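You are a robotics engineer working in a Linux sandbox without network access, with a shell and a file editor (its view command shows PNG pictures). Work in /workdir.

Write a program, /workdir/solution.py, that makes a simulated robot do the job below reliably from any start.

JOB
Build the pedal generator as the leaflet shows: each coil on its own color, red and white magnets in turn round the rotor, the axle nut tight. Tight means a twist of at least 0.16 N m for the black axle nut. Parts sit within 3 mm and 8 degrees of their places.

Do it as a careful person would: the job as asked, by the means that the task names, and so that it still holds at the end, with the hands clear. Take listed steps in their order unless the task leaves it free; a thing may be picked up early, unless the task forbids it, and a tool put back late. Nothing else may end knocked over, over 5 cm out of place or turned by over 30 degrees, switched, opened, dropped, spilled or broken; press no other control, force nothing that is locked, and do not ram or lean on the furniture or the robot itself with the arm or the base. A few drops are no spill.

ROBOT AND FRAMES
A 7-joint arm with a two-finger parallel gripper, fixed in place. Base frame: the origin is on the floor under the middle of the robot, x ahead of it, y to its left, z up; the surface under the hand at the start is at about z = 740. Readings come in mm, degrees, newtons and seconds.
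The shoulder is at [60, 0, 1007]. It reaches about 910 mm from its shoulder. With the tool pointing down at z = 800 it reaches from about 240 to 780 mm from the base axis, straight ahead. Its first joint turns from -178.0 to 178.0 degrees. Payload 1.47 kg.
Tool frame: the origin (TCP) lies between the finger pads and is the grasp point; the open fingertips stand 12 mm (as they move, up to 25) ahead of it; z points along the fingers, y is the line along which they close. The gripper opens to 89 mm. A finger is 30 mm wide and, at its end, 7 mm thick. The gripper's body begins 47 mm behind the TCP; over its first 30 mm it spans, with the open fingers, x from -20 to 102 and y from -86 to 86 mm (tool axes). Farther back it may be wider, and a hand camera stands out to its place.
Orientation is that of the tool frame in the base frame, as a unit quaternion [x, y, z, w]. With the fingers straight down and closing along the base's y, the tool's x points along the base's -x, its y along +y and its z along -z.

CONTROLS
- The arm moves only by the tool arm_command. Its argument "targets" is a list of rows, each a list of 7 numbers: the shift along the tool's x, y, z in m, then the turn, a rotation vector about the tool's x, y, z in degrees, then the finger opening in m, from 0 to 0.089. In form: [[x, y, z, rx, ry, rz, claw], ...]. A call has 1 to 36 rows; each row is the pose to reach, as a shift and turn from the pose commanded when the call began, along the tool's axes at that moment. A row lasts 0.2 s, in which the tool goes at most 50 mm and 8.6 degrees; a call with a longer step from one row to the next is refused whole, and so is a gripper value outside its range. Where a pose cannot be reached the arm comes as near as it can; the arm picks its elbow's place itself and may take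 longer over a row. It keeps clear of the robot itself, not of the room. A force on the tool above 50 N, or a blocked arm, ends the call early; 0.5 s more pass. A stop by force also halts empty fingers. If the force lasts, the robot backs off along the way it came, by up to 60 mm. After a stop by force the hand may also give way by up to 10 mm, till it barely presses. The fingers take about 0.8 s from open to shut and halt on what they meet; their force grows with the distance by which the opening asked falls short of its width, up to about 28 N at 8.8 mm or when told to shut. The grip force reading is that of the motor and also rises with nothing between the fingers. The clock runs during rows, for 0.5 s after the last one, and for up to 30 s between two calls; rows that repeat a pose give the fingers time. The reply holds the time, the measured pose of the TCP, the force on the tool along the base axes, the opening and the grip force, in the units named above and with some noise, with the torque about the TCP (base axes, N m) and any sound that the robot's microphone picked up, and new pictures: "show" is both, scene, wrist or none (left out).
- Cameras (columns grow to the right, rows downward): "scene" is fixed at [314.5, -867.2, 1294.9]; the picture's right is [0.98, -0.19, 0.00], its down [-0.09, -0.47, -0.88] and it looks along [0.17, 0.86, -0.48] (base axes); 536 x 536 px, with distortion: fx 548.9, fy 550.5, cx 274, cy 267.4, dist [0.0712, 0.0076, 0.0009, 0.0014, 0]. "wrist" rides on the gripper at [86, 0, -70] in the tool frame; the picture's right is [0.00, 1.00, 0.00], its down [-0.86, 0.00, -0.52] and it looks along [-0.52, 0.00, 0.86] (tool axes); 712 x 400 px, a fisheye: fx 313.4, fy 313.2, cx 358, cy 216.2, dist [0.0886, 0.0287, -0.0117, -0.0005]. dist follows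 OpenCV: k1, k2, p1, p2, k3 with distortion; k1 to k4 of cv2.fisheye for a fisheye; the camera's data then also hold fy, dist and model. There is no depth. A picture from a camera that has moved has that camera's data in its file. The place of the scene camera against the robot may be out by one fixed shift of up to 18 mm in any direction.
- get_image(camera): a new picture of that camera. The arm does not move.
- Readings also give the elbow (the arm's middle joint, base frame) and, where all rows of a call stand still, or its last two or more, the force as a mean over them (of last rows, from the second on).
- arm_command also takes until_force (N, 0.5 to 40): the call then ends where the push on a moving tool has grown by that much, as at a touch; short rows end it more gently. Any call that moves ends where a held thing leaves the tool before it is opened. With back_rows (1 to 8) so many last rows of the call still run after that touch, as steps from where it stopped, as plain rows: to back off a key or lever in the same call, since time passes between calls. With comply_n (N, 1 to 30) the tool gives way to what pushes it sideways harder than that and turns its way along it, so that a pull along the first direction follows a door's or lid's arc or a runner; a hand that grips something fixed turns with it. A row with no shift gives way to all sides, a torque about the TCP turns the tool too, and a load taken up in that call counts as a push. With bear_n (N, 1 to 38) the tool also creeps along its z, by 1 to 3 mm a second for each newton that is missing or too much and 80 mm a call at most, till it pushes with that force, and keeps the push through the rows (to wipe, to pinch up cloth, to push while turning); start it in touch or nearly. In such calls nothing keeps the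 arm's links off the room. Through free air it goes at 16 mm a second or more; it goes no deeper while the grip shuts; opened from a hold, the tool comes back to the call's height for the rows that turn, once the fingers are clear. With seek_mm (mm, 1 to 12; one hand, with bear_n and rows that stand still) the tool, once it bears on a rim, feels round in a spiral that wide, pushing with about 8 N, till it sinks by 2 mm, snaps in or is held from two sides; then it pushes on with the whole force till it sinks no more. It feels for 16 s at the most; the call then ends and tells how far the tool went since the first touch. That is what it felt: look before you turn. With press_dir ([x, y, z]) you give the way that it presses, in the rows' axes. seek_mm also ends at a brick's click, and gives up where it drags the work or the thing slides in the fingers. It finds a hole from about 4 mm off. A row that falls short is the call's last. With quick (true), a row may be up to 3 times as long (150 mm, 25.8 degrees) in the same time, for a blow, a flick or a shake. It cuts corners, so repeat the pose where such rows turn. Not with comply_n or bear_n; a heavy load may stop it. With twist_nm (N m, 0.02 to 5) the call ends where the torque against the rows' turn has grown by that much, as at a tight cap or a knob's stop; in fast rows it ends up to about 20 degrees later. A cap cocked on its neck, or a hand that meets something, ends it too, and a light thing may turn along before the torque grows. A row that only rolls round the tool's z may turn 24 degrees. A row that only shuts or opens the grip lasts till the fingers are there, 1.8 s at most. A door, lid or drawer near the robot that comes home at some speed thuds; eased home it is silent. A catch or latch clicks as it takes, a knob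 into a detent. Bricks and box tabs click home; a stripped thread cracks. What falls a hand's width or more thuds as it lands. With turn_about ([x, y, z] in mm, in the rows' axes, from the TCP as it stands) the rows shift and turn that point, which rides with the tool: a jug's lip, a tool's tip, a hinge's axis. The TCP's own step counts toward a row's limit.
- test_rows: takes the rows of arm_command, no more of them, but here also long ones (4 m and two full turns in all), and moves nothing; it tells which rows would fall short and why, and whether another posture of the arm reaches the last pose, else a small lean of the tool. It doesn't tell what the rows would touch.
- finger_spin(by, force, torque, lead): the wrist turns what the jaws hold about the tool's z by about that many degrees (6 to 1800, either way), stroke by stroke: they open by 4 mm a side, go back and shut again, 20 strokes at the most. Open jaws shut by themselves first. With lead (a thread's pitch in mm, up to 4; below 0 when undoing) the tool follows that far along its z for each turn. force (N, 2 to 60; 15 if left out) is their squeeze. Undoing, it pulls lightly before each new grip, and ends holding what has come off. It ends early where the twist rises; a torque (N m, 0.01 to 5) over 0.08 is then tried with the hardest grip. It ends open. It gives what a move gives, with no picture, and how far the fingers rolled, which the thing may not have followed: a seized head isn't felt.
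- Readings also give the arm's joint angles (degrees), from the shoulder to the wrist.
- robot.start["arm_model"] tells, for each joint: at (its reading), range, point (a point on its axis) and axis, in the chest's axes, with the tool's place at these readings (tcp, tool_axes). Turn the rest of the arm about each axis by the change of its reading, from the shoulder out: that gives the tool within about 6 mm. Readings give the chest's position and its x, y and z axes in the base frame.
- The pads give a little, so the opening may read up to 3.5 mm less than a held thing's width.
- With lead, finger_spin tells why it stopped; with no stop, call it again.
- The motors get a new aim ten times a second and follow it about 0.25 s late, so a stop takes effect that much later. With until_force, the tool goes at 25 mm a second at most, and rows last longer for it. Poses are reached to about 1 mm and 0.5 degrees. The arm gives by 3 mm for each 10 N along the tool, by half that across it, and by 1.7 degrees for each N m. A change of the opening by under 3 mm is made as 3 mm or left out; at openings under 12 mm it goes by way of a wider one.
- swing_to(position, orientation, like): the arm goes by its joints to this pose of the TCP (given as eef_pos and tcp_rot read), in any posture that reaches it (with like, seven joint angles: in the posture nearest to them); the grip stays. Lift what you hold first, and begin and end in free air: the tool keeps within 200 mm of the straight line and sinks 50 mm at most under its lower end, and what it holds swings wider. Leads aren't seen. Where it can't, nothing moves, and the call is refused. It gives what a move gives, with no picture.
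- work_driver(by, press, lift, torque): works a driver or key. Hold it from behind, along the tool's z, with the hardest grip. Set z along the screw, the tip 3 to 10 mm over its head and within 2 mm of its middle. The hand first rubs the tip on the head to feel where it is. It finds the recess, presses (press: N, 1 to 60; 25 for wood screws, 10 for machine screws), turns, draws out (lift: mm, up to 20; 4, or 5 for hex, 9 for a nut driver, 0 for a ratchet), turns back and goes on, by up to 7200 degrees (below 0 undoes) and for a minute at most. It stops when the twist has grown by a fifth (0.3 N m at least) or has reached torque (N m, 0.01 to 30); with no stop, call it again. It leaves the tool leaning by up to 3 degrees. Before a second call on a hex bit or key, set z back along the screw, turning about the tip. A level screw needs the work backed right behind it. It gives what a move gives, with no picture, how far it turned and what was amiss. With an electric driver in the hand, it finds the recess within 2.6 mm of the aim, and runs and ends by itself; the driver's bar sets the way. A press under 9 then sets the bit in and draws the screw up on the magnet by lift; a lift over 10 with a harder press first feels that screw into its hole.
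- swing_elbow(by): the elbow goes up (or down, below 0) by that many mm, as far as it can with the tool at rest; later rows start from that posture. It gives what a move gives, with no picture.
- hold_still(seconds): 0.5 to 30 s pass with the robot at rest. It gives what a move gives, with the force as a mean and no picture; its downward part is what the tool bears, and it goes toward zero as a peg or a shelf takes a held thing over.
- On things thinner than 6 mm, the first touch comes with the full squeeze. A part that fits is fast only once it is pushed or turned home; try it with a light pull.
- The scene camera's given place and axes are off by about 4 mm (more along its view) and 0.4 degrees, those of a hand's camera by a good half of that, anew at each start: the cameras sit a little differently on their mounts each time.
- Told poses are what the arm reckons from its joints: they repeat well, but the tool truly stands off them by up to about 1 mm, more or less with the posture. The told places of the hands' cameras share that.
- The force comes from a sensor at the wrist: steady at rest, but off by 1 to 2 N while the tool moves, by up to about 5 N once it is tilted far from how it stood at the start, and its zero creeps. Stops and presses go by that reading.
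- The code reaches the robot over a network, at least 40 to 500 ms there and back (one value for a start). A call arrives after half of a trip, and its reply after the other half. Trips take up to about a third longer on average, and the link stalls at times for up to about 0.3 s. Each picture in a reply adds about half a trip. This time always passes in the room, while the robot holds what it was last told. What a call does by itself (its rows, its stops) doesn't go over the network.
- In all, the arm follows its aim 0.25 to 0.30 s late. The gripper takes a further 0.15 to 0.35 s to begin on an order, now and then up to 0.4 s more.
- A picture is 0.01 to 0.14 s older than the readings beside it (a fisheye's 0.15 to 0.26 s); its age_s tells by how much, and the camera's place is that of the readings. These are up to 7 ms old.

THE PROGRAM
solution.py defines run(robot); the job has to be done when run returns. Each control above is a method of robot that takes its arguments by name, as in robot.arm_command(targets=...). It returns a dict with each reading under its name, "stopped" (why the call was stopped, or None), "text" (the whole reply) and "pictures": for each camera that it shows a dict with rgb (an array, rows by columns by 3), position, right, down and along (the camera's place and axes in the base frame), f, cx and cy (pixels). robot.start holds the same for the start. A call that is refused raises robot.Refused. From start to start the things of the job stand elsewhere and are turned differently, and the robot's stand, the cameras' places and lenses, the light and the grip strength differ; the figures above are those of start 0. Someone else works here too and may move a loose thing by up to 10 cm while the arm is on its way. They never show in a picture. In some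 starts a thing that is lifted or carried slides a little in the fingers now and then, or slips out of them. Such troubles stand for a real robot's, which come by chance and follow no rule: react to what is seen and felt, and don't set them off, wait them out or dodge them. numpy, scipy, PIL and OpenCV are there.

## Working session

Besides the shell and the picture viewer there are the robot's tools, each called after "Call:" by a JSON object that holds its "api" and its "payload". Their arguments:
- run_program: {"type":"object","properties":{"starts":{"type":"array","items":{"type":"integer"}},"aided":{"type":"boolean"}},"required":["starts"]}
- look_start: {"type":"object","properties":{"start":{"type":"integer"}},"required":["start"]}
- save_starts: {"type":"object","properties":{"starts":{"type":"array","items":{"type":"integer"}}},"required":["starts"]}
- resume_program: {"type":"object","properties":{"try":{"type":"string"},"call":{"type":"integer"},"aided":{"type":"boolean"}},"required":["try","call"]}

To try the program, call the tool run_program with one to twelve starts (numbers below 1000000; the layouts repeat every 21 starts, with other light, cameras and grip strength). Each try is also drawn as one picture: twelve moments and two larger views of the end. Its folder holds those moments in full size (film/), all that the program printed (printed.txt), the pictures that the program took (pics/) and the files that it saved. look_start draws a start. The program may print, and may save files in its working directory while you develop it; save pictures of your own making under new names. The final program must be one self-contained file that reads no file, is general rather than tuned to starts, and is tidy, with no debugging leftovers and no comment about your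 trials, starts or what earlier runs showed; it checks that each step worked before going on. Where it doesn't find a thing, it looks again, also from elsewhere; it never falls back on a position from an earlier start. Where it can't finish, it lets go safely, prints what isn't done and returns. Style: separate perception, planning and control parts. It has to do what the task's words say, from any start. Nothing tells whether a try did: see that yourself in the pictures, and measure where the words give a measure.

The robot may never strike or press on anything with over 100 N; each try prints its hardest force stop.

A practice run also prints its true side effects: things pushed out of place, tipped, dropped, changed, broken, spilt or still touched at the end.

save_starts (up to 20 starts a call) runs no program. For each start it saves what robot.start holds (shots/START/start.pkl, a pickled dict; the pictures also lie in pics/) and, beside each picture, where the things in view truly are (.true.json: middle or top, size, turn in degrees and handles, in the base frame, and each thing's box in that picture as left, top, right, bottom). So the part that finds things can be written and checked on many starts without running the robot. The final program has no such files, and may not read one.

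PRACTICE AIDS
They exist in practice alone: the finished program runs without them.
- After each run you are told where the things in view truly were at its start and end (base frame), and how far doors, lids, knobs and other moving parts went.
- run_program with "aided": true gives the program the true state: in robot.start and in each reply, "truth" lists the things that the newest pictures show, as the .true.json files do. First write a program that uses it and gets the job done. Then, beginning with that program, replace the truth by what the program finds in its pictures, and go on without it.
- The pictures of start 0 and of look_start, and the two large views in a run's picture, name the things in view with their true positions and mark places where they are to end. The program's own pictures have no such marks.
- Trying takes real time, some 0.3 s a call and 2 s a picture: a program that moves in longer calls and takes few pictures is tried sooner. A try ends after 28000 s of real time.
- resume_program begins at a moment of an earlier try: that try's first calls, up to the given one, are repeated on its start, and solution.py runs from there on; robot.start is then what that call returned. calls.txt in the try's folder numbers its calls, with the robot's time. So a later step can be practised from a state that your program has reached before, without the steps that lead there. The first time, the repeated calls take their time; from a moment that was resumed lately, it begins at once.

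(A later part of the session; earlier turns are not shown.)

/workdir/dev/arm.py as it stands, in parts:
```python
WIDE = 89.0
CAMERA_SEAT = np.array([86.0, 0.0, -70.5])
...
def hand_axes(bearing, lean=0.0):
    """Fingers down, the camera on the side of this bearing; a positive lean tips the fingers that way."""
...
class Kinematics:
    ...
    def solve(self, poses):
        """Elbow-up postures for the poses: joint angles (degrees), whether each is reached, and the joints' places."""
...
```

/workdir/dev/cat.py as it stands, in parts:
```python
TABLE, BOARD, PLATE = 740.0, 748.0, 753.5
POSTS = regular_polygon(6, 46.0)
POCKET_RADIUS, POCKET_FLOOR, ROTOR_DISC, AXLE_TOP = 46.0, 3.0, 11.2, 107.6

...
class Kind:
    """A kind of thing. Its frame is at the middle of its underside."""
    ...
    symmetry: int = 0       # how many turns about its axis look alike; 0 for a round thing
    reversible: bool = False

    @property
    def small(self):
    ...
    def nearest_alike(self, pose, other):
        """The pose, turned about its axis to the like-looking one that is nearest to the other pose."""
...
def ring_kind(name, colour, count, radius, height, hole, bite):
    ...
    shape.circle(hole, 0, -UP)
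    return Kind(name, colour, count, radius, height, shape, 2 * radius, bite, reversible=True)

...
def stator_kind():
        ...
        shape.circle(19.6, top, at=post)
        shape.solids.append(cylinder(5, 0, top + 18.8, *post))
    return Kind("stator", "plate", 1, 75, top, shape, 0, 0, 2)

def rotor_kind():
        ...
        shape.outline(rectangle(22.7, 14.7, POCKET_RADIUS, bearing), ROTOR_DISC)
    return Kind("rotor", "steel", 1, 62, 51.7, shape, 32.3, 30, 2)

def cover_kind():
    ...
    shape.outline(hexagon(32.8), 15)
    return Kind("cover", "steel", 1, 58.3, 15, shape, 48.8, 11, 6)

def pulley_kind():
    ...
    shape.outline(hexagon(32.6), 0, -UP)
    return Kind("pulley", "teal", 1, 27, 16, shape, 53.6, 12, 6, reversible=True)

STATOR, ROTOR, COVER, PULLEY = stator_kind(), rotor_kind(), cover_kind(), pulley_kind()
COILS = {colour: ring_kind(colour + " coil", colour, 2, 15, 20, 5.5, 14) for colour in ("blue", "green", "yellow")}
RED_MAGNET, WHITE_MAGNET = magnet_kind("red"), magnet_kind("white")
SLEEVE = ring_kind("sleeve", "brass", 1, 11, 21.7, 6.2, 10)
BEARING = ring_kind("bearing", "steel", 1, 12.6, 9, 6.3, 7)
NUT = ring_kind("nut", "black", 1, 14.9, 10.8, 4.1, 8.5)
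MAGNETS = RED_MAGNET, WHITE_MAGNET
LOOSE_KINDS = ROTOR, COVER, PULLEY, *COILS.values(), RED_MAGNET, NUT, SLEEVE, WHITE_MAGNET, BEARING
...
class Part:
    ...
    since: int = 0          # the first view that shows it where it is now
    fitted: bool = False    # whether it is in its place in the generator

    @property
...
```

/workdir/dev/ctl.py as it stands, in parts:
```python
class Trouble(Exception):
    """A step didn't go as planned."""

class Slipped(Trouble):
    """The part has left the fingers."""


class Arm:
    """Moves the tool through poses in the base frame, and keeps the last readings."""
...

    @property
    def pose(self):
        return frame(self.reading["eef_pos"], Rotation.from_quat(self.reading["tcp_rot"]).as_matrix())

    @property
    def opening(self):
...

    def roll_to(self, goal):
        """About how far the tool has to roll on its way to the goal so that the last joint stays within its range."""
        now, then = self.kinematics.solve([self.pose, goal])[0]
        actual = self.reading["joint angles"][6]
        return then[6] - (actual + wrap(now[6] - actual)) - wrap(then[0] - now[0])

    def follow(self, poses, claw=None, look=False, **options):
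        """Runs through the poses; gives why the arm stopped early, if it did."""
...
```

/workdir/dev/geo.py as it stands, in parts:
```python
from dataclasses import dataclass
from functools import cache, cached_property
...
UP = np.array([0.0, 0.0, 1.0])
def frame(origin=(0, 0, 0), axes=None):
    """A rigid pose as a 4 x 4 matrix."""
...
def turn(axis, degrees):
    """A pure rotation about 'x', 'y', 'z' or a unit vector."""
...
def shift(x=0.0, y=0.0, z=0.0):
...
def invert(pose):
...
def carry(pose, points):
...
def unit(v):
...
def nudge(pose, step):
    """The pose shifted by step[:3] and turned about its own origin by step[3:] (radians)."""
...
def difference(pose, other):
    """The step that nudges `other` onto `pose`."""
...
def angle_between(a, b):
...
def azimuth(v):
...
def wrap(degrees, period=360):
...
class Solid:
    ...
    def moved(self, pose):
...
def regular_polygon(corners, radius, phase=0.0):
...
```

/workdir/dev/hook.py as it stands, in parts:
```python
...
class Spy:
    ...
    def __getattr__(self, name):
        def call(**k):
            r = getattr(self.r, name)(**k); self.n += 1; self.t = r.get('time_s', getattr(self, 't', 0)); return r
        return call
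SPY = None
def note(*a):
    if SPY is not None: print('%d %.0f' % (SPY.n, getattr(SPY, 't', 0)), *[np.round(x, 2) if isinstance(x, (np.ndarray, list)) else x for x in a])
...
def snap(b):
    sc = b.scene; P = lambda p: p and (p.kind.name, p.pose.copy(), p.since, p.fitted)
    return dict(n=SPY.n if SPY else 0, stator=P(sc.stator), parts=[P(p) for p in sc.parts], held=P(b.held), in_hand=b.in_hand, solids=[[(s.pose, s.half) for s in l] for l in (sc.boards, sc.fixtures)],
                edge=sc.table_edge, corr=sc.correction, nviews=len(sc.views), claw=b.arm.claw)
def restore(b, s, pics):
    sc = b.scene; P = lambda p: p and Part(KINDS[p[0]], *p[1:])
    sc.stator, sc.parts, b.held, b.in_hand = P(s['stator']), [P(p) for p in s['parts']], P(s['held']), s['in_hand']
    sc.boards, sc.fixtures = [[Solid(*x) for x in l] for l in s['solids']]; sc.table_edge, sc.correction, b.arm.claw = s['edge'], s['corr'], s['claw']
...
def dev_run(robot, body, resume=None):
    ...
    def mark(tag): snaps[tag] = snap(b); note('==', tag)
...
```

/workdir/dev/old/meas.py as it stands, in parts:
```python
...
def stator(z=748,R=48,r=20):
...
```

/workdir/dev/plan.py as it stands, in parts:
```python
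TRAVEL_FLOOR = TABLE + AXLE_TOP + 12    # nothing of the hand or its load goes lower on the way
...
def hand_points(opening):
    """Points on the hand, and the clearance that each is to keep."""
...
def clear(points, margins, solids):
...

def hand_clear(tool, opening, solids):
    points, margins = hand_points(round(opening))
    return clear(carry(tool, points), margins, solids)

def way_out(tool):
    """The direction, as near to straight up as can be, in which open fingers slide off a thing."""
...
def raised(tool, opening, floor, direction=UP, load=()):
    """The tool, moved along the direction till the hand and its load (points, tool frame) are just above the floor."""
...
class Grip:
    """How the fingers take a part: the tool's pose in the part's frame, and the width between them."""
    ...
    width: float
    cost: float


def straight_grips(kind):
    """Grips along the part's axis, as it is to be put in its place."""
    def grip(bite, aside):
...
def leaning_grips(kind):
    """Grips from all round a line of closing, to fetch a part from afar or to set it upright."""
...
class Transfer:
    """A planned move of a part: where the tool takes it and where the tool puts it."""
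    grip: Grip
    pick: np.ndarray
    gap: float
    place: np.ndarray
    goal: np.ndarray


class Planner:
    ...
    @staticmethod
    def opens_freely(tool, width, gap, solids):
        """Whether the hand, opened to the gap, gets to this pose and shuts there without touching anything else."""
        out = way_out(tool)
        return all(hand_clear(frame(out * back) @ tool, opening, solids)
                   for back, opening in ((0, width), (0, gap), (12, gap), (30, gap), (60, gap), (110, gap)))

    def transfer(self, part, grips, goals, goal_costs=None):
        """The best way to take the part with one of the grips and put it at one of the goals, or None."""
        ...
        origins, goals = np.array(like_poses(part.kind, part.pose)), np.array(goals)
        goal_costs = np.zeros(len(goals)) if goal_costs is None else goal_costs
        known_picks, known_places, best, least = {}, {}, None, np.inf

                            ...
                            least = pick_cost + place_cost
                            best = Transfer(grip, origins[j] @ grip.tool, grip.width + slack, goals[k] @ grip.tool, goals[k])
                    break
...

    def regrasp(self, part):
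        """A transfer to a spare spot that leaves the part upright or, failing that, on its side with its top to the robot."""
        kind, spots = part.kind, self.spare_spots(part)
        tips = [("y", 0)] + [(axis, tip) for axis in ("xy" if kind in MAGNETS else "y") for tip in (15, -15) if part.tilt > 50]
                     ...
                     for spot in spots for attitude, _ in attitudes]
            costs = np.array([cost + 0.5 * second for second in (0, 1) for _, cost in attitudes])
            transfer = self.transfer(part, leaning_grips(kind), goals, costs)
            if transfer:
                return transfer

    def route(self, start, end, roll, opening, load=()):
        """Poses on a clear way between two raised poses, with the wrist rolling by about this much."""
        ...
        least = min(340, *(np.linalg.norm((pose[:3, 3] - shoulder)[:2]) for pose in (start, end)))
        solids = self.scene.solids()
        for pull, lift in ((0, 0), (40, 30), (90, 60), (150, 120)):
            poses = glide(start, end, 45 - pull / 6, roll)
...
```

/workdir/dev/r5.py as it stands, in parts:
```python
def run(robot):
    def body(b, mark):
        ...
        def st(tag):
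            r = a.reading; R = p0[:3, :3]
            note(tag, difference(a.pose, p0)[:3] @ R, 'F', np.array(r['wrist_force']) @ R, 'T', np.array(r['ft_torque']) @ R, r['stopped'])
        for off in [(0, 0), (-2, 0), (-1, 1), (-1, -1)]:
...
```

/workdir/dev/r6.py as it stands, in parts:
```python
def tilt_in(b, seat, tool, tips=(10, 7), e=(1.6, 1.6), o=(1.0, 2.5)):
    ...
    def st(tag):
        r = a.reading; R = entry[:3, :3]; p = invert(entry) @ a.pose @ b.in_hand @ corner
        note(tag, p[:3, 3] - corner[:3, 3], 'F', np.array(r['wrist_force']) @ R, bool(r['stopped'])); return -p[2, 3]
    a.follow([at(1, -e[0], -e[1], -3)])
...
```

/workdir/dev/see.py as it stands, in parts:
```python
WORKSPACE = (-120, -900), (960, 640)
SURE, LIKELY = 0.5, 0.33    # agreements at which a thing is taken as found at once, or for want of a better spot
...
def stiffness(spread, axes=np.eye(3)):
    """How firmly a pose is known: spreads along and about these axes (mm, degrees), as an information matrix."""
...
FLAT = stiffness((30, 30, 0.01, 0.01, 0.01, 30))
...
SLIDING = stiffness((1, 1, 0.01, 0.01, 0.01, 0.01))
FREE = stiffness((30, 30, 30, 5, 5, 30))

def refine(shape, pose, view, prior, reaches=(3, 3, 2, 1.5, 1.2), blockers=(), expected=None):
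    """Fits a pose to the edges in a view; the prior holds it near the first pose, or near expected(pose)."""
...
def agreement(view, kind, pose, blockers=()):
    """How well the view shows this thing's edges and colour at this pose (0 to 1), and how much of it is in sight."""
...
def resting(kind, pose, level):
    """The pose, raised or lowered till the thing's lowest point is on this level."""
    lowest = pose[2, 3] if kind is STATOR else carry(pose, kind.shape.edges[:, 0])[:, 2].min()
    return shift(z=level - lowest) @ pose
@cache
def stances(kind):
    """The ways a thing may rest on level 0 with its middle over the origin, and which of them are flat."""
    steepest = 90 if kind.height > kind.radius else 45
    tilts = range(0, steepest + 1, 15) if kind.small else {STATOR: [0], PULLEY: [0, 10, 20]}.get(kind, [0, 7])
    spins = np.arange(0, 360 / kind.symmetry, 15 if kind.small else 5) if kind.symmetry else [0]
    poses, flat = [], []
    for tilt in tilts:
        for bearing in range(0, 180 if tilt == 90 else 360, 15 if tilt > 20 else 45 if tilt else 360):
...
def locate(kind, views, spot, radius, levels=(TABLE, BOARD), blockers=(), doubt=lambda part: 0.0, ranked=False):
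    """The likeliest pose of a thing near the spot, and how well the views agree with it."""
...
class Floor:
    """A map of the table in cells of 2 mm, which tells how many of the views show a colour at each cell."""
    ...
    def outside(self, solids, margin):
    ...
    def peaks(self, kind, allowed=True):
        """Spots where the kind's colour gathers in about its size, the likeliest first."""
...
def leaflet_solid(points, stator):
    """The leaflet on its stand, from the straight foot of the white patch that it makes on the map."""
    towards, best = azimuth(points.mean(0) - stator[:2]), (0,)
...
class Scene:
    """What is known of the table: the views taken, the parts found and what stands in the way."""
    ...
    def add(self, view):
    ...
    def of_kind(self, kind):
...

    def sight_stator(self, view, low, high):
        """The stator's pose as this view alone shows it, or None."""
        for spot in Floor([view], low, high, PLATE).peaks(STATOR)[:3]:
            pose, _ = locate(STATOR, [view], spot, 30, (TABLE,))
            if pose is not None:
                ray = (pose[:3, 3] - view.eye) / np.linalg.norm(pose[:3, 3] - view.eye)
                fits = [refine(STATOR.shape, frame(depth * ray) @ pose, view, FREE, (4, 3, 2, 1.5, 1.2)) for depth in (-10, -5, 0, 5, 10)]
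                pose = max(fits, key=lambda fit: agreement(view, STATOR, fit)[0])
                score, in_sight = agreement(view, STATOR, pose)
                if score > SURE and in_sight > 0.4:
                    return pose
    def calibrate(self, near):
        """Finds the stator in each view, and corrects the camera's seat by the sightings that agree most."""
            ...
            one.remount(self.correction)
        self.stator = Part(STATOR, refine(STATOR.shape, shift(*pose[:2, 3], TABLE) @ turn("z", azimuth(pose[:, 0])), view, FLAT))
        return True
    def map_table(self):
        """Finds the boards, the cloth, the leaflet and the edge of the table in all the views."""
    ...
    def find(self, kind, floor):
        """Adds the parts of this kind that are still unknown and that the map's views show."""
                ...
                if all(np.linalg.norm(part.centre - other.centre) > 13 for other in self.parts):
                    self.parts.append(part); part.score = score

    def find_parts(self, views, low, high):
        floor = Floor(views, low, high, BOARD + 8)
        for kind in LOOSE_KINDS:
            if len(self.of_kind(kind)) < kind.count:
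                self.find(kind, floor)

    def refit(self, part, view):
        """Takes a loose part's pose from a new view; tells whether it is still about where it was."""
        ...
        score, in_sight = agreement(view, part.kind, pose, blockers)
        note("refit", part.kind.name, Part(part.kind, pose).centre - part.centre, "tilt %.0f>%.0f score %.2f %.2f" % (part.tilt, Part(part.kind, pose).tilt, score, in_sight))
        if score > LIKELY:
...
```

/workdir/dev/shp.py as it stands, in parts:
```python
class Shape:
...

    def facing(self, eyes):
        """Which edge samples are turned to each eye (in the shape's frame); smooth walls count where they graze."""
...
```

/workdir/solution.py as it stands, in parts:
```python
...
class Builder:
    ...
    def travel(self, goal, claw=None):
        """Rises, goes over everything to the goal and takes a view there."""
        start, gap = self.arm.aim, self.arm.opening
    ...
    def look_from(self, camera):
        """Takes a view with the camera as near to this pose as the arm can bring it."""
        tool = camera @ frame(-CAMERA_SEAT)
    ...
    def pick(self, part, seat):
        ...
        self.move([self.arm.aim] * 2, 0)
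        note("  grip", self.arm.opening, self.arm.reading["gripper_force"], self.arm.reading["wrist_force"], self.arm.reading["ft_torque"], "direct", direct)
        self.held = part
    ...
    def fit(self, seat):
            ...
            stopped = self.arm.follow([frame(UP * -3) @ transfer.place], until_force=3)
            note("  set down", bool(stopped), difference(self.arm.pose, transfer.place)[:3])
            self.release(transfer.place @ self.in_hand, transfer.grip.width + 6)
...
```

```bash
cd /workdir/dev; cp -r . ../dev_bak1 2>/dev/null; rm -f ../dev_bak1/log0.pkl; python3 - <<'E'
def sub(f, *pairs):
    s=open(f).read()
    for a,b in pairs:
        assert s.count(a)==1,(f,a,s.count(a))
        s=s.replace(a,b)
    open(f,'w').write(s)
sub('shp.py',("    def facing(self, eyes):",'''    def include(self, other, pose):
        """Adds another shape at this pose."""
        edges = other.edges @ pose[:3, :3].T
        edges[:, 0] += pose[:3, 3]
        self.edges, self.smooth = np.vstack([self.edges, edges]), np.r_[self.smooth, other.smooth]
        self.solids += [solid.moved(pose) for solid in other.solids]

    def facing(self, eyes):'''))
sub('cat.py',("    reversible: bool = False\n","    reversible: bool = False\n    tilts: tuple = tuple(range(0, 91, 15))     # the tilts at which it is looked for\n"),
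 ("return Kind(name, colour, count, radius, height, shape, 2 * radius, bite, reversible=True)","tilts = tuple(range(0, 91 if height > radius else 46, 15))\n    return Kind(name, colour, count, radius, height, shape, 2 * radius, bite, 0, True, tilts)"),
 ("shape, 0, 0, 2)","shape, 0, 0, 2, tilts=(0,))"),("shape, 32.3, 30, 2)","shape, 32.3, 30, 2, tilts=(0, 7))"),
 ("shape, 48.8, 11, 6)","shape, 48.8, 11, 6, tilts=(0, 7))"),("12, 6, reversible=True)","12, 6, True, (0, 10, 20))"),
 ("    fitted: bool = False    # whether it is in its place in the generator\n","    base: \"Part\" = None     # the stator or the rotor, once it is fitted to it\n"))
sub('see.py',("pose[2, 3] if kind is STATOR else carry","pose[2, 3] if kind.tilts == (0,) else carry"),
 ("""    steepest = 90 if kind.height > kind.radius else 45
    tilts = range(0, steepest + 1, 15) if kind.small else {STATOR: [0], PULLEY: [0, 10, 20]}.get(kind, [0, 7])
""",""),("for tilt in tilts:","for tilt in kind.tilts:"),
 ("; part.score = score","\n                    note(\"  found\", kind.name, part.centre, \"tilt %.0f score %.2f\" % (part.tilt, score))"),
 ('''    def sight_stator(self, view, low, high):
        """The stator's pose as this view alone shows it, or None."""
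        for spot in Floor([view], low, high, PLATE).peaks(STATOR)[:3]:
            pose, _ = locate(STATOR, [view], spot, 30, (TABLE,))
            if pose is not None:
                ray = (pose[:3, 3] - view.eye) / np.linalg.norm(pose[:3, 3] - view.eye)
                fits = [refine(STATOR.shape, frame(depth * ray) @ pose, view, FREE, (4, 3, 2, 1.5, 1.2)) for depth in (-10, -5, 0, 5, 10)]
                pose = max(fits, key=lambda fit: agreement(view, STATOR, fit)[0])
                score, in_sight = agreement(view, STATOR, pose)
''','''    def loose(self, kind):
        return [part for part in self.of_kind(kind) if part.base is None]

    def missing(self):
        return [kind for kind in LOOSE_KINDS if len(self.of_kind(kind)) < kind.count]

    def riders(self, base):
        """The parts that are fitted to the base, or to a part that is."""
        return [part for part in self.parts if part.base and base in (part.base, part.base.base)]

    def assembly(self, base):
        """The base with all that rides on it, as one kind of thing."""
        riders, shape = self.riders(base), Shape()
        for part in (base, *riders):
            shape.include(part.kind.shape, invert(base.pose) @ part.pose)
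        return replace(base.kind, shape=shape, symmetry=1 if riders else base.kind.symmetry)

    def displace(self, base, pose):
        change = pose @ invert(base.pose)
        for part in (base, *self.riders(base)):
            part.pose = change @ part.pose

    def track(self, base, view, blockers=()):
        """Takes the pose of the stator or the rotor from a new view; tells whether it is still about where it was."""
        kind = self.assembly(base)
        starts = [base.pose @ turn("z", spin) for spin in ((0, -5, 5) if base.kind is ROTOR else (0,))]
        fits = [refine(kind.shape, start, view, FLAT, (6, 4, 3, 2, 1.5, 1.2), blockers) for start in starts]
        score, pose = max(((agreement(view, kind, fit, blockers)[0], fit) for fit in fits), key=lambda one: one[0])
        note("  base", difference(pose, base.pose) * (1, 1, 1, 57, 57, 57), "%.2f %.2f" % agreement(view, kind, pose, blockers))
        if score > LIKELY:
            self.displace(base, pose)
        return score > LIKELY

    def seated(self, kind, place, view):
        """The pose of a part of this kind at this place in the generator, or None if the view doesn't show it there."""
        blockers = self.blockers(None, place[:3, 3])
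        pose = refine(kind.shape, place, view, GUIDED, blockers=blockers)
        note("  seated", difference(pose, place) * (1, 1, 1, 57, 57, 57), "%.2f %.2f" % agreement(view, kind, pose, blockers))
        near = np.linalg.norm(difference(pose, place)[:3]) < 3
        return pose if near and agreement(view, kind, pose, blockers)[0] > LIKELY else None

    def sight_stator(self, view, low, high):
        """The stator's pose as this view alone shows it, or None."""
        kind = self.assembly(self.stator) if self.stator else STATOR
        for spot in Floor([view], low, high, PLATE).peaks(STATOR)[:3]:
            pose, _ = locate(kind, [view], spot, 30, (TABLE,))
            if pose is not None:
                ray = (pose[:3, 3] - view.eye) / np.linalg.norm(pose[:3, 3] - view.eye)
                fits = [refine(kind.shape, frame(depth * ray) @ pose, view, FREE, (4, 3, 2, 1.5, 1.2)) for depth in (-10, -5, 0, 5, 10)]
                pose = max(fits, key=lambda fit: agreement(view, kind, fit)[0])
                score, in_sight = agreement(view, kind, pose)
'''),
 ("FREE = stiffness(","GUIDED = stiffness((0.3, 0.3, 3, 0.5, 0.5, 2))\nFREE = stiffness("),
 ("""        for kind in LOOSE_KINDS:
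            if len(self.of_kind(kind)) < kind.count:
                self.find(kind, floor)""","""        for kind in self.missing():
            self.find(kind, floor)"""),
 ("Part(STATOR, refine(STATOR.shape, shift(*pose[:2, 3], TABLE) @ turn(\"z\", azimuth(pose[:, 0])), view, FLAT))","Part(STATOR, refine(STATOR.shape, levelled(pose), view, FLAT))"),
 ("@cache\ndef stances",'''def levelled(pose):
    return shift(*pose[:2, 3], TABLE) @ turn("z", azimuth(pose[:, 0]))


@cache
def stances'''))
sub('geo.py',("import dataclass","import dataclass, replace"))
sub('hook.py',("p.since, p.fitted)","p.since, p.base and p.base.kind.name)"),("in_hand=b.in_hand,","grip=b.grip and (b.grip.tool, b.grip.width, b.grip.cost),"),
 ("b.held, b.in_hand = P(s['stator']), [P(p) for p in s['parts']], P(s['held']), s['in_hand']","""b.held, b.grip = P(s['stator']), [P(p) for p in s['parts']], P(s['held']), s.get('grip') and Grip(*s['grip'])
    for p in sc.parts:
        if p.base is True: p.base = 'stator' if p.kind in (*COILS.values(), SLEEVE, ROTOR) else 'rotor'
        p.base = (sc.stator if p.base == 'stator' else sc.of_kind(ROTOR)[0]) if p.base else None"""))
sub('plan.py',
('''def hand_clear(tool, opening, solids):
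    points, margins = hand_points(round(opening))
    return clear(carry(tool, points), margins, solids)''','''def hand_clear(tool, opening, solids, leeway=0.0):
    points, margins = hand_points(round(opening))
    return clear(carry(tool, points), margins - leeway, solids)'''),
("    cost: float\n","    cost: float = 0.0\n\n    @property\n    def straight(self):\n        return angle_between(self.tool[:3, 2], -UP) < 7\n"),
('''    """A planned move of a part: where the tool takes it and where the tool puts it."""
    grip: Grip
    pick: np.ndarray
    gap: float
    place: np.ndarray
    goal: np.ndarray
''','''    """A planned way to take a part: the grip, the tool's pose for it and how far the fingers open."""
    grip: Grip
    pick: np.ndarray
    gap: float


@dataclass(eq=False)
class Seat:
    """A part's place: its pose on the stator or the rotor, and how far above that it meets its post, pocket or hub."""
    kind: Kind
    base: Kind
    pose: np.ndarray
    entry: float
    drop: float = 0.0       # from how high it is let slide, where the fingers have no room


def plan_seats(scene, shoulder):
    """The places of all parts in the leaflet's order; the coils from the farthest post on."""
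    inward = carry(invert(scene.stator.pose), shoulder)[:2]
    posts = sorted(zip(POSTS, scene.ring_colours()), key=lambda one: one[0] @ inward)
    plate, rotor = PLATE - TABLE, PLATE - TABLE + SLEEVE.height
    seats = [Seat(COILS[colour], STATOR, shift(*post, plate), POST_HEIGHT) for post, colour in posts]
    seats += [Seat(SLEEVE, STATOR, shift(z=plate), AXLE_TOP - plate, 13), Seat(ROTOR, STATOR, shift(z=rotor), AXLE_TOP - rotor)]
    seats += [Seat(MAGNETS[k % 2], ROTOR, turn("z", 45 * k) @ shift(POCKET_RADIUS, 0, POCKET_FLOOR), POCKET_DEPTH) for k in range(8)]
    cover, hub = POCKET_FLOOR + RED_MAGNET.height, ROTOR.height
    stack = (COVER, cover, hub), (PULLEY, cover + COVER.height, hub), (BEARING, hub, AXLE_TOP - rotor), (NUT, hub + BEARING.height, AXLE_TOP - rotor)
    return seats + [Seat(kind, ROTOR, shift(z=z), top - z) for kind, z, top in stack]


@dataclass
class LeadIn:
    """How a close-fitting part is led in: tipped so that one corner or side dips in, slid to the wall there, and set upright."""
    pivot: np.ndarray
    tip: np.ndarray         # a rotation vector in degrees
    offsets: np.ndarray     # sideways: as it dips in, once it has slid, and once it is upright

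    def pose(self, stage, depth):
        """The part's pose against its pose at the entry; stage 0 is dipped in, 1 slid, 2 upright and 3 back in the middle."""
        x, y = (np.interp(stage, range(4), [*column, 0]) for column in self.offsets.T)
        tipped = nudge(shift(*self.pivot), np.r_[0, 0, 0, np.radians(self.tip) * np.clip(2 - stage, 0, 1)])
        return shift(x, y, -depth) @ tipped @ shift(*-self.pivot)


def lead_ins(kind):
    """The ways to lead a part in; none for those that have play or a chamfer to guide them."""
    if kind in MAGNETS:
        offsets = np.array([(-1.7, -1.7), (1.0, 1.0), (1.0, 2.3)])
        return [LeadIn(np.array([11 * x, 7 * y]), np.array([-10 * y, 7 * x, 0]), offsets * (x, y))
                for x, y in ((1, 1), (-1, -1), (1, -1), (-1, 1))]
    flats = regular_polygon(6, 1, 30) if kind in (COVER, PULLEY) else []
    return [LeadIn(16.3 * flat, 7 * np.cross(UP, (*flat, 0)), np.outer((2.4, -1.0, -1.0), flat)) for flat in flats]
'''),
('''    def opens_freely(tool, width, gap, solids):''','''    def opens_freely(tool, width, gap, solids, leeway=0.0):'''),
("@ tool, opening, solids)\n                   for back","@ tool, opening, solids, leeway)\n                   for back"),
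("    def transfer(self, part, grips, goals, goal_costs=None):","    def transfer(self, part, grips, goals, goal_costs):"),
("        goal_costs = np.zeros(len(goals)) if goal_costs is None else goal_costs\n",""),
("grip.width + slack, goals[k] @ grip.tool, goals[k])","grip.width + slack)"),
('''    def regrasp(self, part):
        """A transfer to a spare spot that leaves the part upright or, failing that, on its side with its top to the robot."""
''','''    def spare_goals(self, part):
        """Poses at spare spots with their costs: first upright ones, then ones on the side with the top to the robot."""
'''),
('''            costs = np.array([cost + 0.5 * second for second in (0, 1) for _, cost in attitudes])
            transfer = self.transfer(part, leaning_grips(kind), goals, costs)
            if transfer:
                return transfer
''','''            yield np.array(goals), np.array([cost + 0.5 * second for second in (0, 1) for _, cost in attitudes])

    def seat_goals(self, seat):
        """The poses in which a part may be let go at its seat, and their costs: a magnet is best seen from outside."""
        kind, pose = seat.kind, frame(UP * seat.drop) @ self.scene.base(seat.base).pose @ seat.pose
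        spins = np.arange(0, 360, 360 // kind.symmetry if kind.symmetry and kind is not ROTOR else 15)
        return np.array([pose @ turn("z", spin) for spin in spins]), 1.5 * (spins > 0) * (kind in MAGNETS)

    def fetch(self, parts, seat):
        """One of the parts and a way to take it: straight to the seat if that can be done, else to a spare spot."""
        for part in parts:
            if part.tilt < 50 or part.kind.reversible:
                if transfer := self.transfer(part, straight_grips(part.kind), *self.seat_goals(seat)):
                    return part, transfer
        for part in parts:
            for goals, costs in self.spare_goals(part):
                if transfer := self.transfer(part, leaning_grips(part.kind), goals, costs):
                    return part, transfer
        return None, None

    def place(self, grip, goals, costs, roll):
        """The best tool pose that brings a part in this grip to one of the goals, or None; the wrist's roll is best kept."""
        solids = self.scene.solids()
        options = sorted((cost + costs[k] + abs(turned - roll) / 400, k) for cost, turned, k in self.options(goals, grip, {}))
        for leeway in (0, 1.5):
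            for _, k in options:
                if self.opens_freely(goals[k] @ grip.tool, grip.width, grip.width + 4, solids, leeway):
                    return goals[k] @ grip.tool

    def lead_ins(self, kind, entry, grip):
        """The ways to lead the held part in at this entry that the arm reaches."""
        ways = lead_ins(kind)
        reached = self.kinematics.solve([entry @ way.pose(0, 0) @ grip.tool for way in ways])[1] if ways else []
        return [way for way, fine in zip(ways, reached) if fine] or ways
'''))
sub('cat.py',("POCKET_RADIUS, POCKET_FLOOR, ROTOR_DISC, AXLE_TOP = 46.0, 3.0, 11.2, 107.6","POST_HEIGHT, AXLE_TOP = 18.8, 107.6\nROTOR_DISC, POCKET_RADIUS, POCKET_FLOOR, POCKET_DEPTH = 11.2, 46.0, 3.0, 6.5"),("top + 18.8","top + POST_HEIGHT"))
sub('see.py',("    def loose(self, kind):","    def base(self, kind):\n        return self.stator if kind is STATOR else self.of_kind(kind)[0]\n\n    def loose(self, kind):"))
E
cat > job.py <<'E'
# Where the camera goes to see the table: ahead of and beside the stator, its height, its bearing and the hand's lean.
SURVEY = [(-110, 70, 260, 145, -5), (-150, 240, 290, 115, 24), (90, 320, 290, 70, 22), (100, 90, 280, 25, 12),
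          (-90, 0, 280, 0, 15), (60, -70, 270, -25, 28), (90, -320, 290, -70, 22), (-150, -240, 290, -115, 24),
          (-110, -70, 260, -145, -5)]
PITCH, TIGHT = 1.25, 0.16


class Builder:
    """Builds the generator step by step, and looks whether each step has worked."""

    def __init__(self, robot):
        self.scene = Scene()
        self.arm = Arm(robot, self.scene)
        self.planner = Planner(self.arm.kinematics, self.scene)
        self.shoulder = self.arm.kinematics.shoulder
        self.held = self.grip = None
        self.lead = None    # where a part that has gone was last known, and the first view since

    # Moving

    def move(self, poses, claw=None, look=False, **options):
        """Runs through the poses; tells whether the arm stopped at a touch that was asked for."""
        stopped = self.arm.follow(poses, claw, look, **options)
        miss = difference(self.arm.pose, poses[-1])
        note("  move", stopped, miss * (1, 1, 1, 57, 57, 57), self.arm.reading["joint angles"]) if not options and (stopped or np.abs(miss * (1, 1, 1, 57, 57, 57)).max() > 2.5) else 0
        if self.held and self.arm.opening < self.grip.width - 5:
            name, self.held, self.lead = self.held.kind.name, None, (self.arm.pose[:3, 3], len(self.scene.views))
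            raise Trouble(f"the {name} has slipped out of the fingers")
        if stopped and not options:
            raise Trouble("the arm has met something")
        return bool(stopped)

    def hover(self, tool, opening):
        """The pose above this one from which the hand and its load can travel."""
        load = [carry(invert(self.grip.tool), self.held.kind.shape.edges[::5, 0])] if self.held else []
        return raised(tool, opening, TRAVEL_FLOOR, UP if self.held else way_out(tool), load), load

    def travel(self, goal, claw=None):
        """Rises, goes over everything to the goal and takes a view there."""
        arm = self.arm
        top, load = self.hover(arm.aim, arm.opening)
        poses = [top] if top[2, 3] > arm.aim[2, 3] + 1 else []
        poses += self.planner.route((*poses, arm.aim)[0], goal, arm.roll_to(goal), arm.opening, load)
        self.move(poses, claw, look=True)
        return arm.view()

    # Looking

    def look_from(self, camera):
        """Takes a view with the camera as near to this pose as the arm can bring it."""
        tool = camera @ frame(-CAMERA_SEAT)
        outward = unit((tool[:3, 3] - self.shoulder) * (1, 1, 0))
        tools = [frame(outward * step) @ tool for step in sorted(range(-300, 200, 20), key=abs)]
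        for one, reached in zip(tools, self.arm.kinematics.solve(tools)[1]):
            if reached and hand_clear(one, WIDE, self.scene.fixtures):
                return self.travel(one, None if self.held else WIDE)
        return self.scene.views[-1]

    def look_at(self, spot, bearing):
        return self.look_from(shift(*spot[:2], TABLE + 290) @ turn("z", azimuth(spot - self.shoulder) + bearing) @ hand_axes(0, 15))

    def look_around(self, centre, skew=0.0):
        side = -np.sign(self.arm.reading["joint angles"][6])
        centre = shift(*centre[:2], TABLE) @ turn("z", azimuth(centre - self.shoulder) + skew)
        for ahead, beside, height, bearing, lean in SURVEY:
            self.look_from(centre @ shift(ahead, side * beside, height) @ hand_axes(side * bearing, lean))

    def sight_stator(self, spots):
        """The stator's pose from the last view, or else from a view of one of these spots."""
        for spot in (None, *spots):
            view = self.scene.views[-1] if spot is None else self.look_at(spot, 60)
            pose = self.scene.sight_stator(view, *WORKSPACE)
            if pose is not None:
                return pose
        raise Trouble("the stator is nowhere to be seen")

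    def survey(self):
        scene = self.scene
        self.arm.view()
        centre = self.sight_stator([turn("z", bearing)[:3, 0] * 500 for bearing in (-20, 20, -60, 60)])[:3, 3]
        for skew in (0, 20, -20):
            self.look_around(centre, skew)
            if scene.stator or scene.calibrate(centre):
                scene.map_table()
                scene.find_parts(scene.views[-len(SURVEY):], *WORKSPACE)
                if not scene.missing():
                    break
        if not scene.stator:
            raise Trouble("the stator is nowhere to be seen")

    def track(self, kind, view, blockers):
        """Brings the pose of the stator or the rotor up to date, and looks for the stator anew if it has been moved."""
        scene = self.scene
        if not scene.track(scene.base(kind), view, blockers):
            centre = scene.stator.centre
            self.look_at(centre, -30)
            pose = self.sight_stator([centre + (*step, 0) for step in regular_polygon(3, 80)])
            scene.displace(scene.stator, levelled(pose))
            scene.track(scene.stator, scene.views[-1])
            raise Trouble("the stator isn't where it was")

    def search(self):
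        """Looks for missing parts: where one was last known, and then all over the table."""
        scene = self.scene
        (spot, first), self.lead = self.lead or (None, len(scene.views)), None
        for bearing in (35, -35) if spot is not None else ():
            self.look_at(spot, bearing)
            scene.find_parts(scene.views[first:], spot - 250, spot + 250)
            if not scene.missing():
                return
        self.look_around(scene.stator.centre, wrap(7.0 * len(scene.views), 50))
        scene.find_parts(scene.views[first:], *WORKSPACE)

    def fit_in_hand(self, view):
        """Takes the held part's pose in the fingers from a view."""
        kind, tool = self.held.kind, self.arm.pose
        before = tool @ invert(self.grip.tool)
        blockers = self.scene.blockers(None, before[:3, 3])
        prior = stiffness((2, 1, 0.3, 0.5, 1.5, 1.5), tool[:3, :3])
        self.held.pose = refine(kind.shape, before, view, prior, (5, 4, 3, 2, 1.5, 1.2), blockers)
        note("  in hand", difference(invert(tool) @ self.held.pose, invert(self.grip.tool)) * (1, 1, 1, 57, 57, 57), "%.2f %.2f" % agreement(view, kind, self.held.pose, blockers))
        self.grip = Grip(invert(self.held.pose) @ tool, self.grip.width)

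    # Handling

    def pick(self, seat):
        scene, arm = self.scene, self.arm
        if self.lead or not scene.loose(seat.kind):
            self.search()
        part, transfer = self.planner.fetch(sorted(scene.loose(seat.kind), key=lambda one: -one.since), seat)
        for _ in range(3):
            if not transfer:
                raise Trouble(f"no {seat.kind.name} is found within reach")
            view = self.travel(self.hover(transfer.pick, transfer.gap)[0], transfer.gap + 10)
            if not scene.refit(part, view):
                scene.parts.remove(part)
                self.lead = part.centre, len(scene.views) - 1
                raise Trouble(f"the {part.kind.name} isn't where it was")
            _, transfer = self.planner.fetch([part], seat)
            if transfer and np.degrees(np.linalg.norm(difference(transfer.pick, arm.pose)[3:])) < 40:
                break
        else:
            raise Trouble(f"the views of the {part.kind.name} don't agree")
        pick, width = transfer.pick, transfer.grip.width
        self.move([self.hover(pick, transfer.gap)[0], frame(way_out(pick) * 18) @ pick], transfer.gap)
        part.since = len(scene.views)
        if self.move([pick], until_force=8) and np.linalg.norm(difference(arm.pose, pick)[:3]) > 2.5:
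            raise Trouble(f"the fingers have met something on their way to the {part.kind.name}")
        note("  at pick", difference(arm.pose, pick) * (1, 1, 1, 57, 57, 57), arm.reading["joint angles"])
        self.move([arm.aim] * 2, 0)
        note("  grip", arm.opening, arm.reading["gripper_force"], arm.reading["wrist_force"], arm.reading["ft_torque"], "straight", transfer.grip.straight)
        if abs(arm.opening - width) > 3.5:
            self.move([arm.aim] * 2, transfer.gap)
            raise Trouble(f"the fingers have not closed on the {part.kind.name} as they should")
        pose = pick @ invert(transfer.grip.tool)
        pose = part.kind.nearest_alike(part.pose, pose) if part.kind.symmetry else pose
        scene.parts.remove(part)
        self.held, self.grip = part, Grip(invert(pose) @ arm.pose, width)

    def let_go(self, slack):
        """Opens the fingers, rises clear and takes a view."""
        part, self.held, arm = self.held, None, self.arm
        part.pose, part.since = arm.pose @ invert(self.grip.tool), len(self.scene.views)
        self.move([arm.aim] * 2, self.grip.width + slack)
        self.move([self.hover(arm.aim, arm.opening)[0]], look=True)
        return part, arm.view()

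    def put_aside(self):
        """Sets the held part down on a spare spot of the table."""
        for seen in (False, True):
            tools = (self.planner.place(self.grip, *goals, self.arm.wrist_roll) for goals in self.planner.spare_goals(self.held))
            tool = next((one for one in tools if one is not None), None)
            if tool is None:
                raise Trouble(f"there is no way to set the {self.held.kind.name} down")
            if not seen:
                self.fit_in_hand(self.travel(self.hover(tool, self.grip.width)[0]))
        top = self.hover(tool, self.grip.width)[0]
        self.move(self.planner.route(self.arm.aim, top, self.arm.roll_to(top), self.grip.width) + [frame(UP * 12) @ tool])
        touched = self.move([frame(UP * height) @ tool for height in (4, 2, 0, -2, -4)], until_force=3)
        note("  set down", touched, difference(self.arm.pose, tool)[:3])
        self.scene.parts.append(self.let_go(10)[0])

    def goal(self, seat, view):
        """The pose at which the held part is to be let go, from a view of it and of its seat."""
        self.held.pose = self.arm.pose @ invert(self.grip.tool)
        self.track(seat.base, view, self.held.solids)
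        goal = frame(UP * seat.drop) @ self.scene.base(seat.base).pose @ seat.pose
        return replace(seat.kind, symmetry=0 if seat.kind is ROTOR else seat.kind.symmetry).nearest_alike(goal, self.held.pose)

    def lower(self, seat, goal, attempt):
        """Brings the held part down into its seat; gives how far above the goal it has stopped."""
        arm, entry = self.arm, frame(UP * (seat.entry - seat.drop)) @ goal
        depth, ways = seat.entry - seat.drop, self.planner.lead_ins(seat.kind, entry, self.grip)
        if ways:
            way = ways[attempt % len(ways)]
            self.move([entry @ way.pose(0, -4) @ self.grip.tool])
            self.move([entry @ way.pose(0, dip) @ self.grip.tool for dip in np.arange(-2, 5, 1.2)], until_force=3)
            dip = -carry(invert(entry) @ arm.pose @ invert(self.grip.tool), (*way.pivot, 0))[2]
            note("  dip %.1f" % dip, bool(arm.reading["stopped"]))
            stages = [(stage, dip) for stage in (0.33, 0.67, 1, 1.25, 1.5, 1.75, 2)] + [(2, dip + 1.5), (2.5, dip + 3.5)]
            poses = [entry @ way.pose(*stage) for stage in stages]
        else:
            self.move([frame(UP * 3) @ entry @ self.grip.tool])
            poses = [goal] if seat.kind is not NUT else [entry]
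        poses += [] if seat.drop else [frame(UP * -3) @ poses[-1] if not ways else frame(UP * -2) @ goal]
        stopped = self.move([pose @ self.grip.tool for pose in poses], until_force=15 if ways or seat.kind in (SLEEVE, ROTOR) else 6)
        note("  down", stopped, difference(arm.pose @ invert(self.grip.tool), goal) * (1, 1, 1, 57, 57, 57), arm.reading["wrist_force"], arm.reading["ft_torque"])
        return (arm.pose @ invert(self.grip.tool))[2, 3] - goal[2, 3]

    def insert(self, seat, tool):
        view = self.travel(self.hover(tool, self.grip.width)[0])
        self.fit_in_hand(view)
        goal = self.goal(seat, view)
        for attempt in range(5):
            above = frame(UP * (seat.entry - seat.drop + 6)) @ goal @ self.grip.tool
            poses = [frame(UP * (self.arm.aim[2, 3] - above[2, 3])) @ above, above] if not attempt else [frame(UP * (above[2, 3] - self.arm.aim[2, 3])) @ self.arm.aim, above]
            look = attempt or seat.kind in (*MAGNETS, COVER, PULLEY)
            self.move(poses, look=look)
            if look:
                view = self.arm.view()
                if attempt:
                    self.fit_in_hand(view)
                goal = self.goal(seat, view)
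            if self.lower(seat, goal, attempt) < (2.5 if seat.kind is not NUT else 15):
                return
        self.put_aside()
        raise Trouble(f"the {seat.kind.name} doesn't go into its place")

    def confirm(self, seat, part, view):
        """Checks in the view that the part sits in its seat."""
        scene, base = self.scene, self.scene.base(seat.base)
        self.lead = part.centre, len(scene.views) - 1
        self.track(seat.base, view, part.solids)
        place = base.pose @ seat.pose
        place = replace(seat.kind, symmetry=0 if seat.kind is ROTOR else seat.kind.symmetry).nearest_alike(place, part.pose)
        pose = scene.seated(seat.kind, place, view)
        if pose is None:
            raise Trouble(f"the {seat.kind.name} isn't seen in its place")
        self.lead = None
        scene.parts.append(Part(seat.kind, frame(place[:3, 3]) @ turn("z", azimuth(pose[:, 0])), base=base))

    def fit(self, seat):
        """Fetches a part and puts it into this seat."""
        troubles = 0
        for _ in range(14):
            try:
                if not self.held:
                    self.pick(seat)
                tool = self.planner.place(self.grip, *self.planner.seat_goals(seat), self.arm.wrist_roll) if self.grip.straight else None
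                if tool is None:
                    self.put_aside()
                    continue
                self.insert(seat, tool)
                if seat.kind is NUT: return
                return self.confirm(seat, *self.let_go(4))
            except Trouble as trouble:
                print(f"Trying again: {trouble}.")
                troubles += 1
                if troubles > 2: break
        raise Trouble(f"the {seat.kind.name} could not be fitted")
E
python3 - <<'E'
s=open('/workdir/dev/ctl.py').read()
s=s.replace('''class Slipped(Trouble):
    """The part has left the fingers."""


''','')
s=s.replace('''    def roll_to(self''','''    @property
    def wrist_roll(self):
        return self.reading["joint angles"][6]

    def roll_to(self''').replace('''        actual = self.reading["joint angles"][6]
        return then[6] - (actual + wrap(now[6] - actual))''','''        return then[6] - (self.wrist_roll + wrap(now[6] - self.wrist_roll))''')
open('/workdir/dev/ctl.py','w').write(s)
s=open('/workdir/dev/plan.py').read()
s=s.replace("        solids = self.scene.solids()\n        for pull","        for pull")
open('/workdir/dev/plan.py','w').write(s)
s=open('/workdir/dev/hook.py').read()
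s=s.replace("self.t = r.get('time_s', getattr(self, 't', 0)); return r","""self.t = r.get('time_s', getattr(self, 't', 0))
            if r.get('stopped') and r['stopped'][15:45] not in SEEN: SEEN.add(r['stopped'][15:45]); print('STOP:', r['stopped'])
            return r""").replace("SPY = None\n","SPY = None; SEEN = set()\n")
open('/workdir/dev/hook.py','w').write(s)
E
cat > r7.py <<'E'
def run(robot):
    def body(b, mark):
        seats = plan_seats(b.scene, b.shoulder)
        for k in range(9, 20):
            mark('%d' % k); note(seats[k].kind.name); b.fit(seats[k])
        mark('20')
    dev_run(robot, body, ('/workdir/runs/012_start31/log.pkl', '9'))
E
./mk.sh r7
```

```text
(no output)
```

Call:
{"api": "resume_program", "payload": {"try": "012_start31", "call": 106}}

```text
start 31: the program ran to its end; ended at 545 s after 136 calls; force stops 0; side effects: none; picture: runs/016_start31/film.png
truly, at the start (base frame, mm): stator plate middle [542.0, -73.0, 794.0], turned -88.0 degrees; yellow coil middle [555.0, 185.0, 758.0], turned -90.0 degrees; green coil middle [656.0, 142.0, 758.0], turned 2.0 degrees; blue coil middle [630.0, 273.0, 758.0], turned 43.0 degrees; yellow coil middle [371.0, 129.0, 750.0], turned -163.0 degrees; green coil middle [426.0, 140.0, 750.0], turned -7.0 degrees; blue coil middle [501.0, 260.0, 758.0], turned -90.0 degrees; brass axle sleeve middle [452.0, 50.0, 751.0], turned -86.0 degrees; magnet rotor middle [741.0, 273.0, 772.0], turned -96.0 degrees; north magnet middle [566.0, -225.0, 756.0], turned -143.0 degrees; south magnet middle [627.0, -212.0, 756.0], turned -158.0 degrees; north magnet middle [706.0, -268.0, 756.0], turned 169.0 degrees; south magnet middle [493.0, -204.0, 753.0], turned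 -47.0 degrees; north magnet middle [508.0, -357.0, 756.0], turned 80.0 degrees; south magnet middle [364.0, -237.0, 748.0], turned -22.0 degrees; north magnet middle [351.0, -358.0, 748.0], turned -126.0 degrees
truly, at the end (base frame, mm): stator plate middle [542.0, -73.0, 794.0], turned -88.0 degrees; yellow coil middle [544.0, -119.0, 763.0], turned -127.0 degrees; blue coil middle [503.0, -98.0, 763.0], turned 179.0 degrees; magnet rotor middle [543.0, -73.0, 800.0], turned -109.0 degrees; south magnet middle [502.0, -93.0, 786.0], turned -154.0 degrees; north magnet middle [527.0, -117.0, 786.0], turned -108.0 degrees; steel keeper disc middle [543.0, -73.0, 802.0], turned -109.0 degrees; teal drive pulley middle [543.0, -73.0, 817.0], turned -169.0 degrees; thrust bearing middle [542.0, -73.0, 830.0], turned 146.0 degrees; black axle nut middle [607.0, -272.0, 755.0], turned 48.0 degrees; magnet kit board middle [611.0, -330.0, 744.0], turned -86.0 degrees; coil kit board middle [595.0, 185.0, 744.0], turned -90.0 degrees; pedal generator leaflet middle [865.0, -65.0, 873.0], turned -90.0 degrees
  0.   -0.66] 0.54 0.22
211 467   base [ 0.    0.1   0.   -0.    0.    0.12] 0.51 0.18
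213 470   dip 3.3 False
214 474   down False [-0.92 -0.41 -0.91  0.06  0.39  0.06] [-4.3 -1.3  1.8] [0.19 0.2  0.02]
216 477   base [-0.17  0.07 -0.    0.   -0.   -0.78] 0.41 0.23
216 477   seated [-0.14 -0.07 -0.52  0.18  0.06 -0.01] 0.51 0.64
216 477 == 17
216 477 pulley
217 480 refit pulley [0.19 0.06 0.  ] tilt 0>0 score 0.66 1.00
219 484   at pick [ 0.12  0.03 -0.14 -0.11  0.04 -0.19] [-20.5  55.8   5.7  65.   -5.6  59.4  23.4]
220 486   grip 53.6 27.5 [ 0.5 -0.4 -0.3] [0.07 0.06 0.02] straight True
221 488   in hand [-0.52  1.14 -0.19 -0.26  0.02 -0.06] 0.58 0.87
221 488   base [-0.63  0.23 -0.    0.   -0.   -0.63] 0.46 0.73
222 490   base [ 0.04  0.27 -0.   -0.   -0.    0.38] 0.49 0.53
224 494   dip 3.9 False
225 497   down False [-0.4  -0.3  -0.38  0.    0.17  0.29] [-1.  -0.7  3.9] [0.18 0.1  0.05]
227 500   base [-0.44 -0.46 -0.   -0.   -0.    6.25] 0.40 0.47
227 500   seated [ 0.1   0.16 -0.72  0.01  0.03 -0.15] 0.64 0.72
227 500 == 18
227 500 bearing
228 502 refit bearing [ 0.19 -0.81 -0.  ] tilt 0>0 score 0.62 1.00
230 506   at pick [ 0.05  0.23 -0.48  0.22  0.04 -0.19] [-10.2  32.6  18.  107.8 -14.3  41.8  -4.3]
231 507   grip 25.5 28.2 [ 0.3 -0.5 -0.3] [0.08 0.03 0.03] straight True
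232 510   in hand [-0.54  0.55 -0.08  0.03 -0.62  0.  ] 0.54 0.80
232 510   base [-0.26  0.41 -0.    0.   -0.   -5.23] 0.38 0.82
STOP: stopped in row 2: the force on the tool changed by as much as was asked; the commanded pose now lies on the row's line, as far along as the tool got
235 514   down True [ 0.14 -0.26  0.6  -0.2  -0.14 -0.06] [ 0.  -0.4  0. ] [0.05 0.02 0.03]
237 517   base [-1.92  0.21 -0.   -0.   -0.   -5.13] 0.30 0.88
238 520   move None [-1.8   0.55 -3.04 -0.08  0.02  0.02] [-17.9 -13.8  16.7 140.1  -8.1  41.6  42.8]
Trying again: the stator is nowhere to be seen.
242 545   found bearing [767.    28.76 752.39] tilt 49 score 0.36
Trying again: no bearing is found within reach.
Trying again: no bearing is found within reach.
Traceback (most recent call last):
  File "solution.py", line 1605, in dev_run
    try: body(b, mark)
         ~~~~^^^^^^^^^
  File "solution.py", line 1614, in body
    mark('%d' % k); note(seats[k].kind.name); b.fit(seats[k])
                                              ~~~~~^^^^^^^^^^
  File "solution.py", line 1563, in fit
    raise Trouble(f"the {seat.kind.name} could not be fitted")
<run_path>.Trouble: the bearing could not be fitted
```

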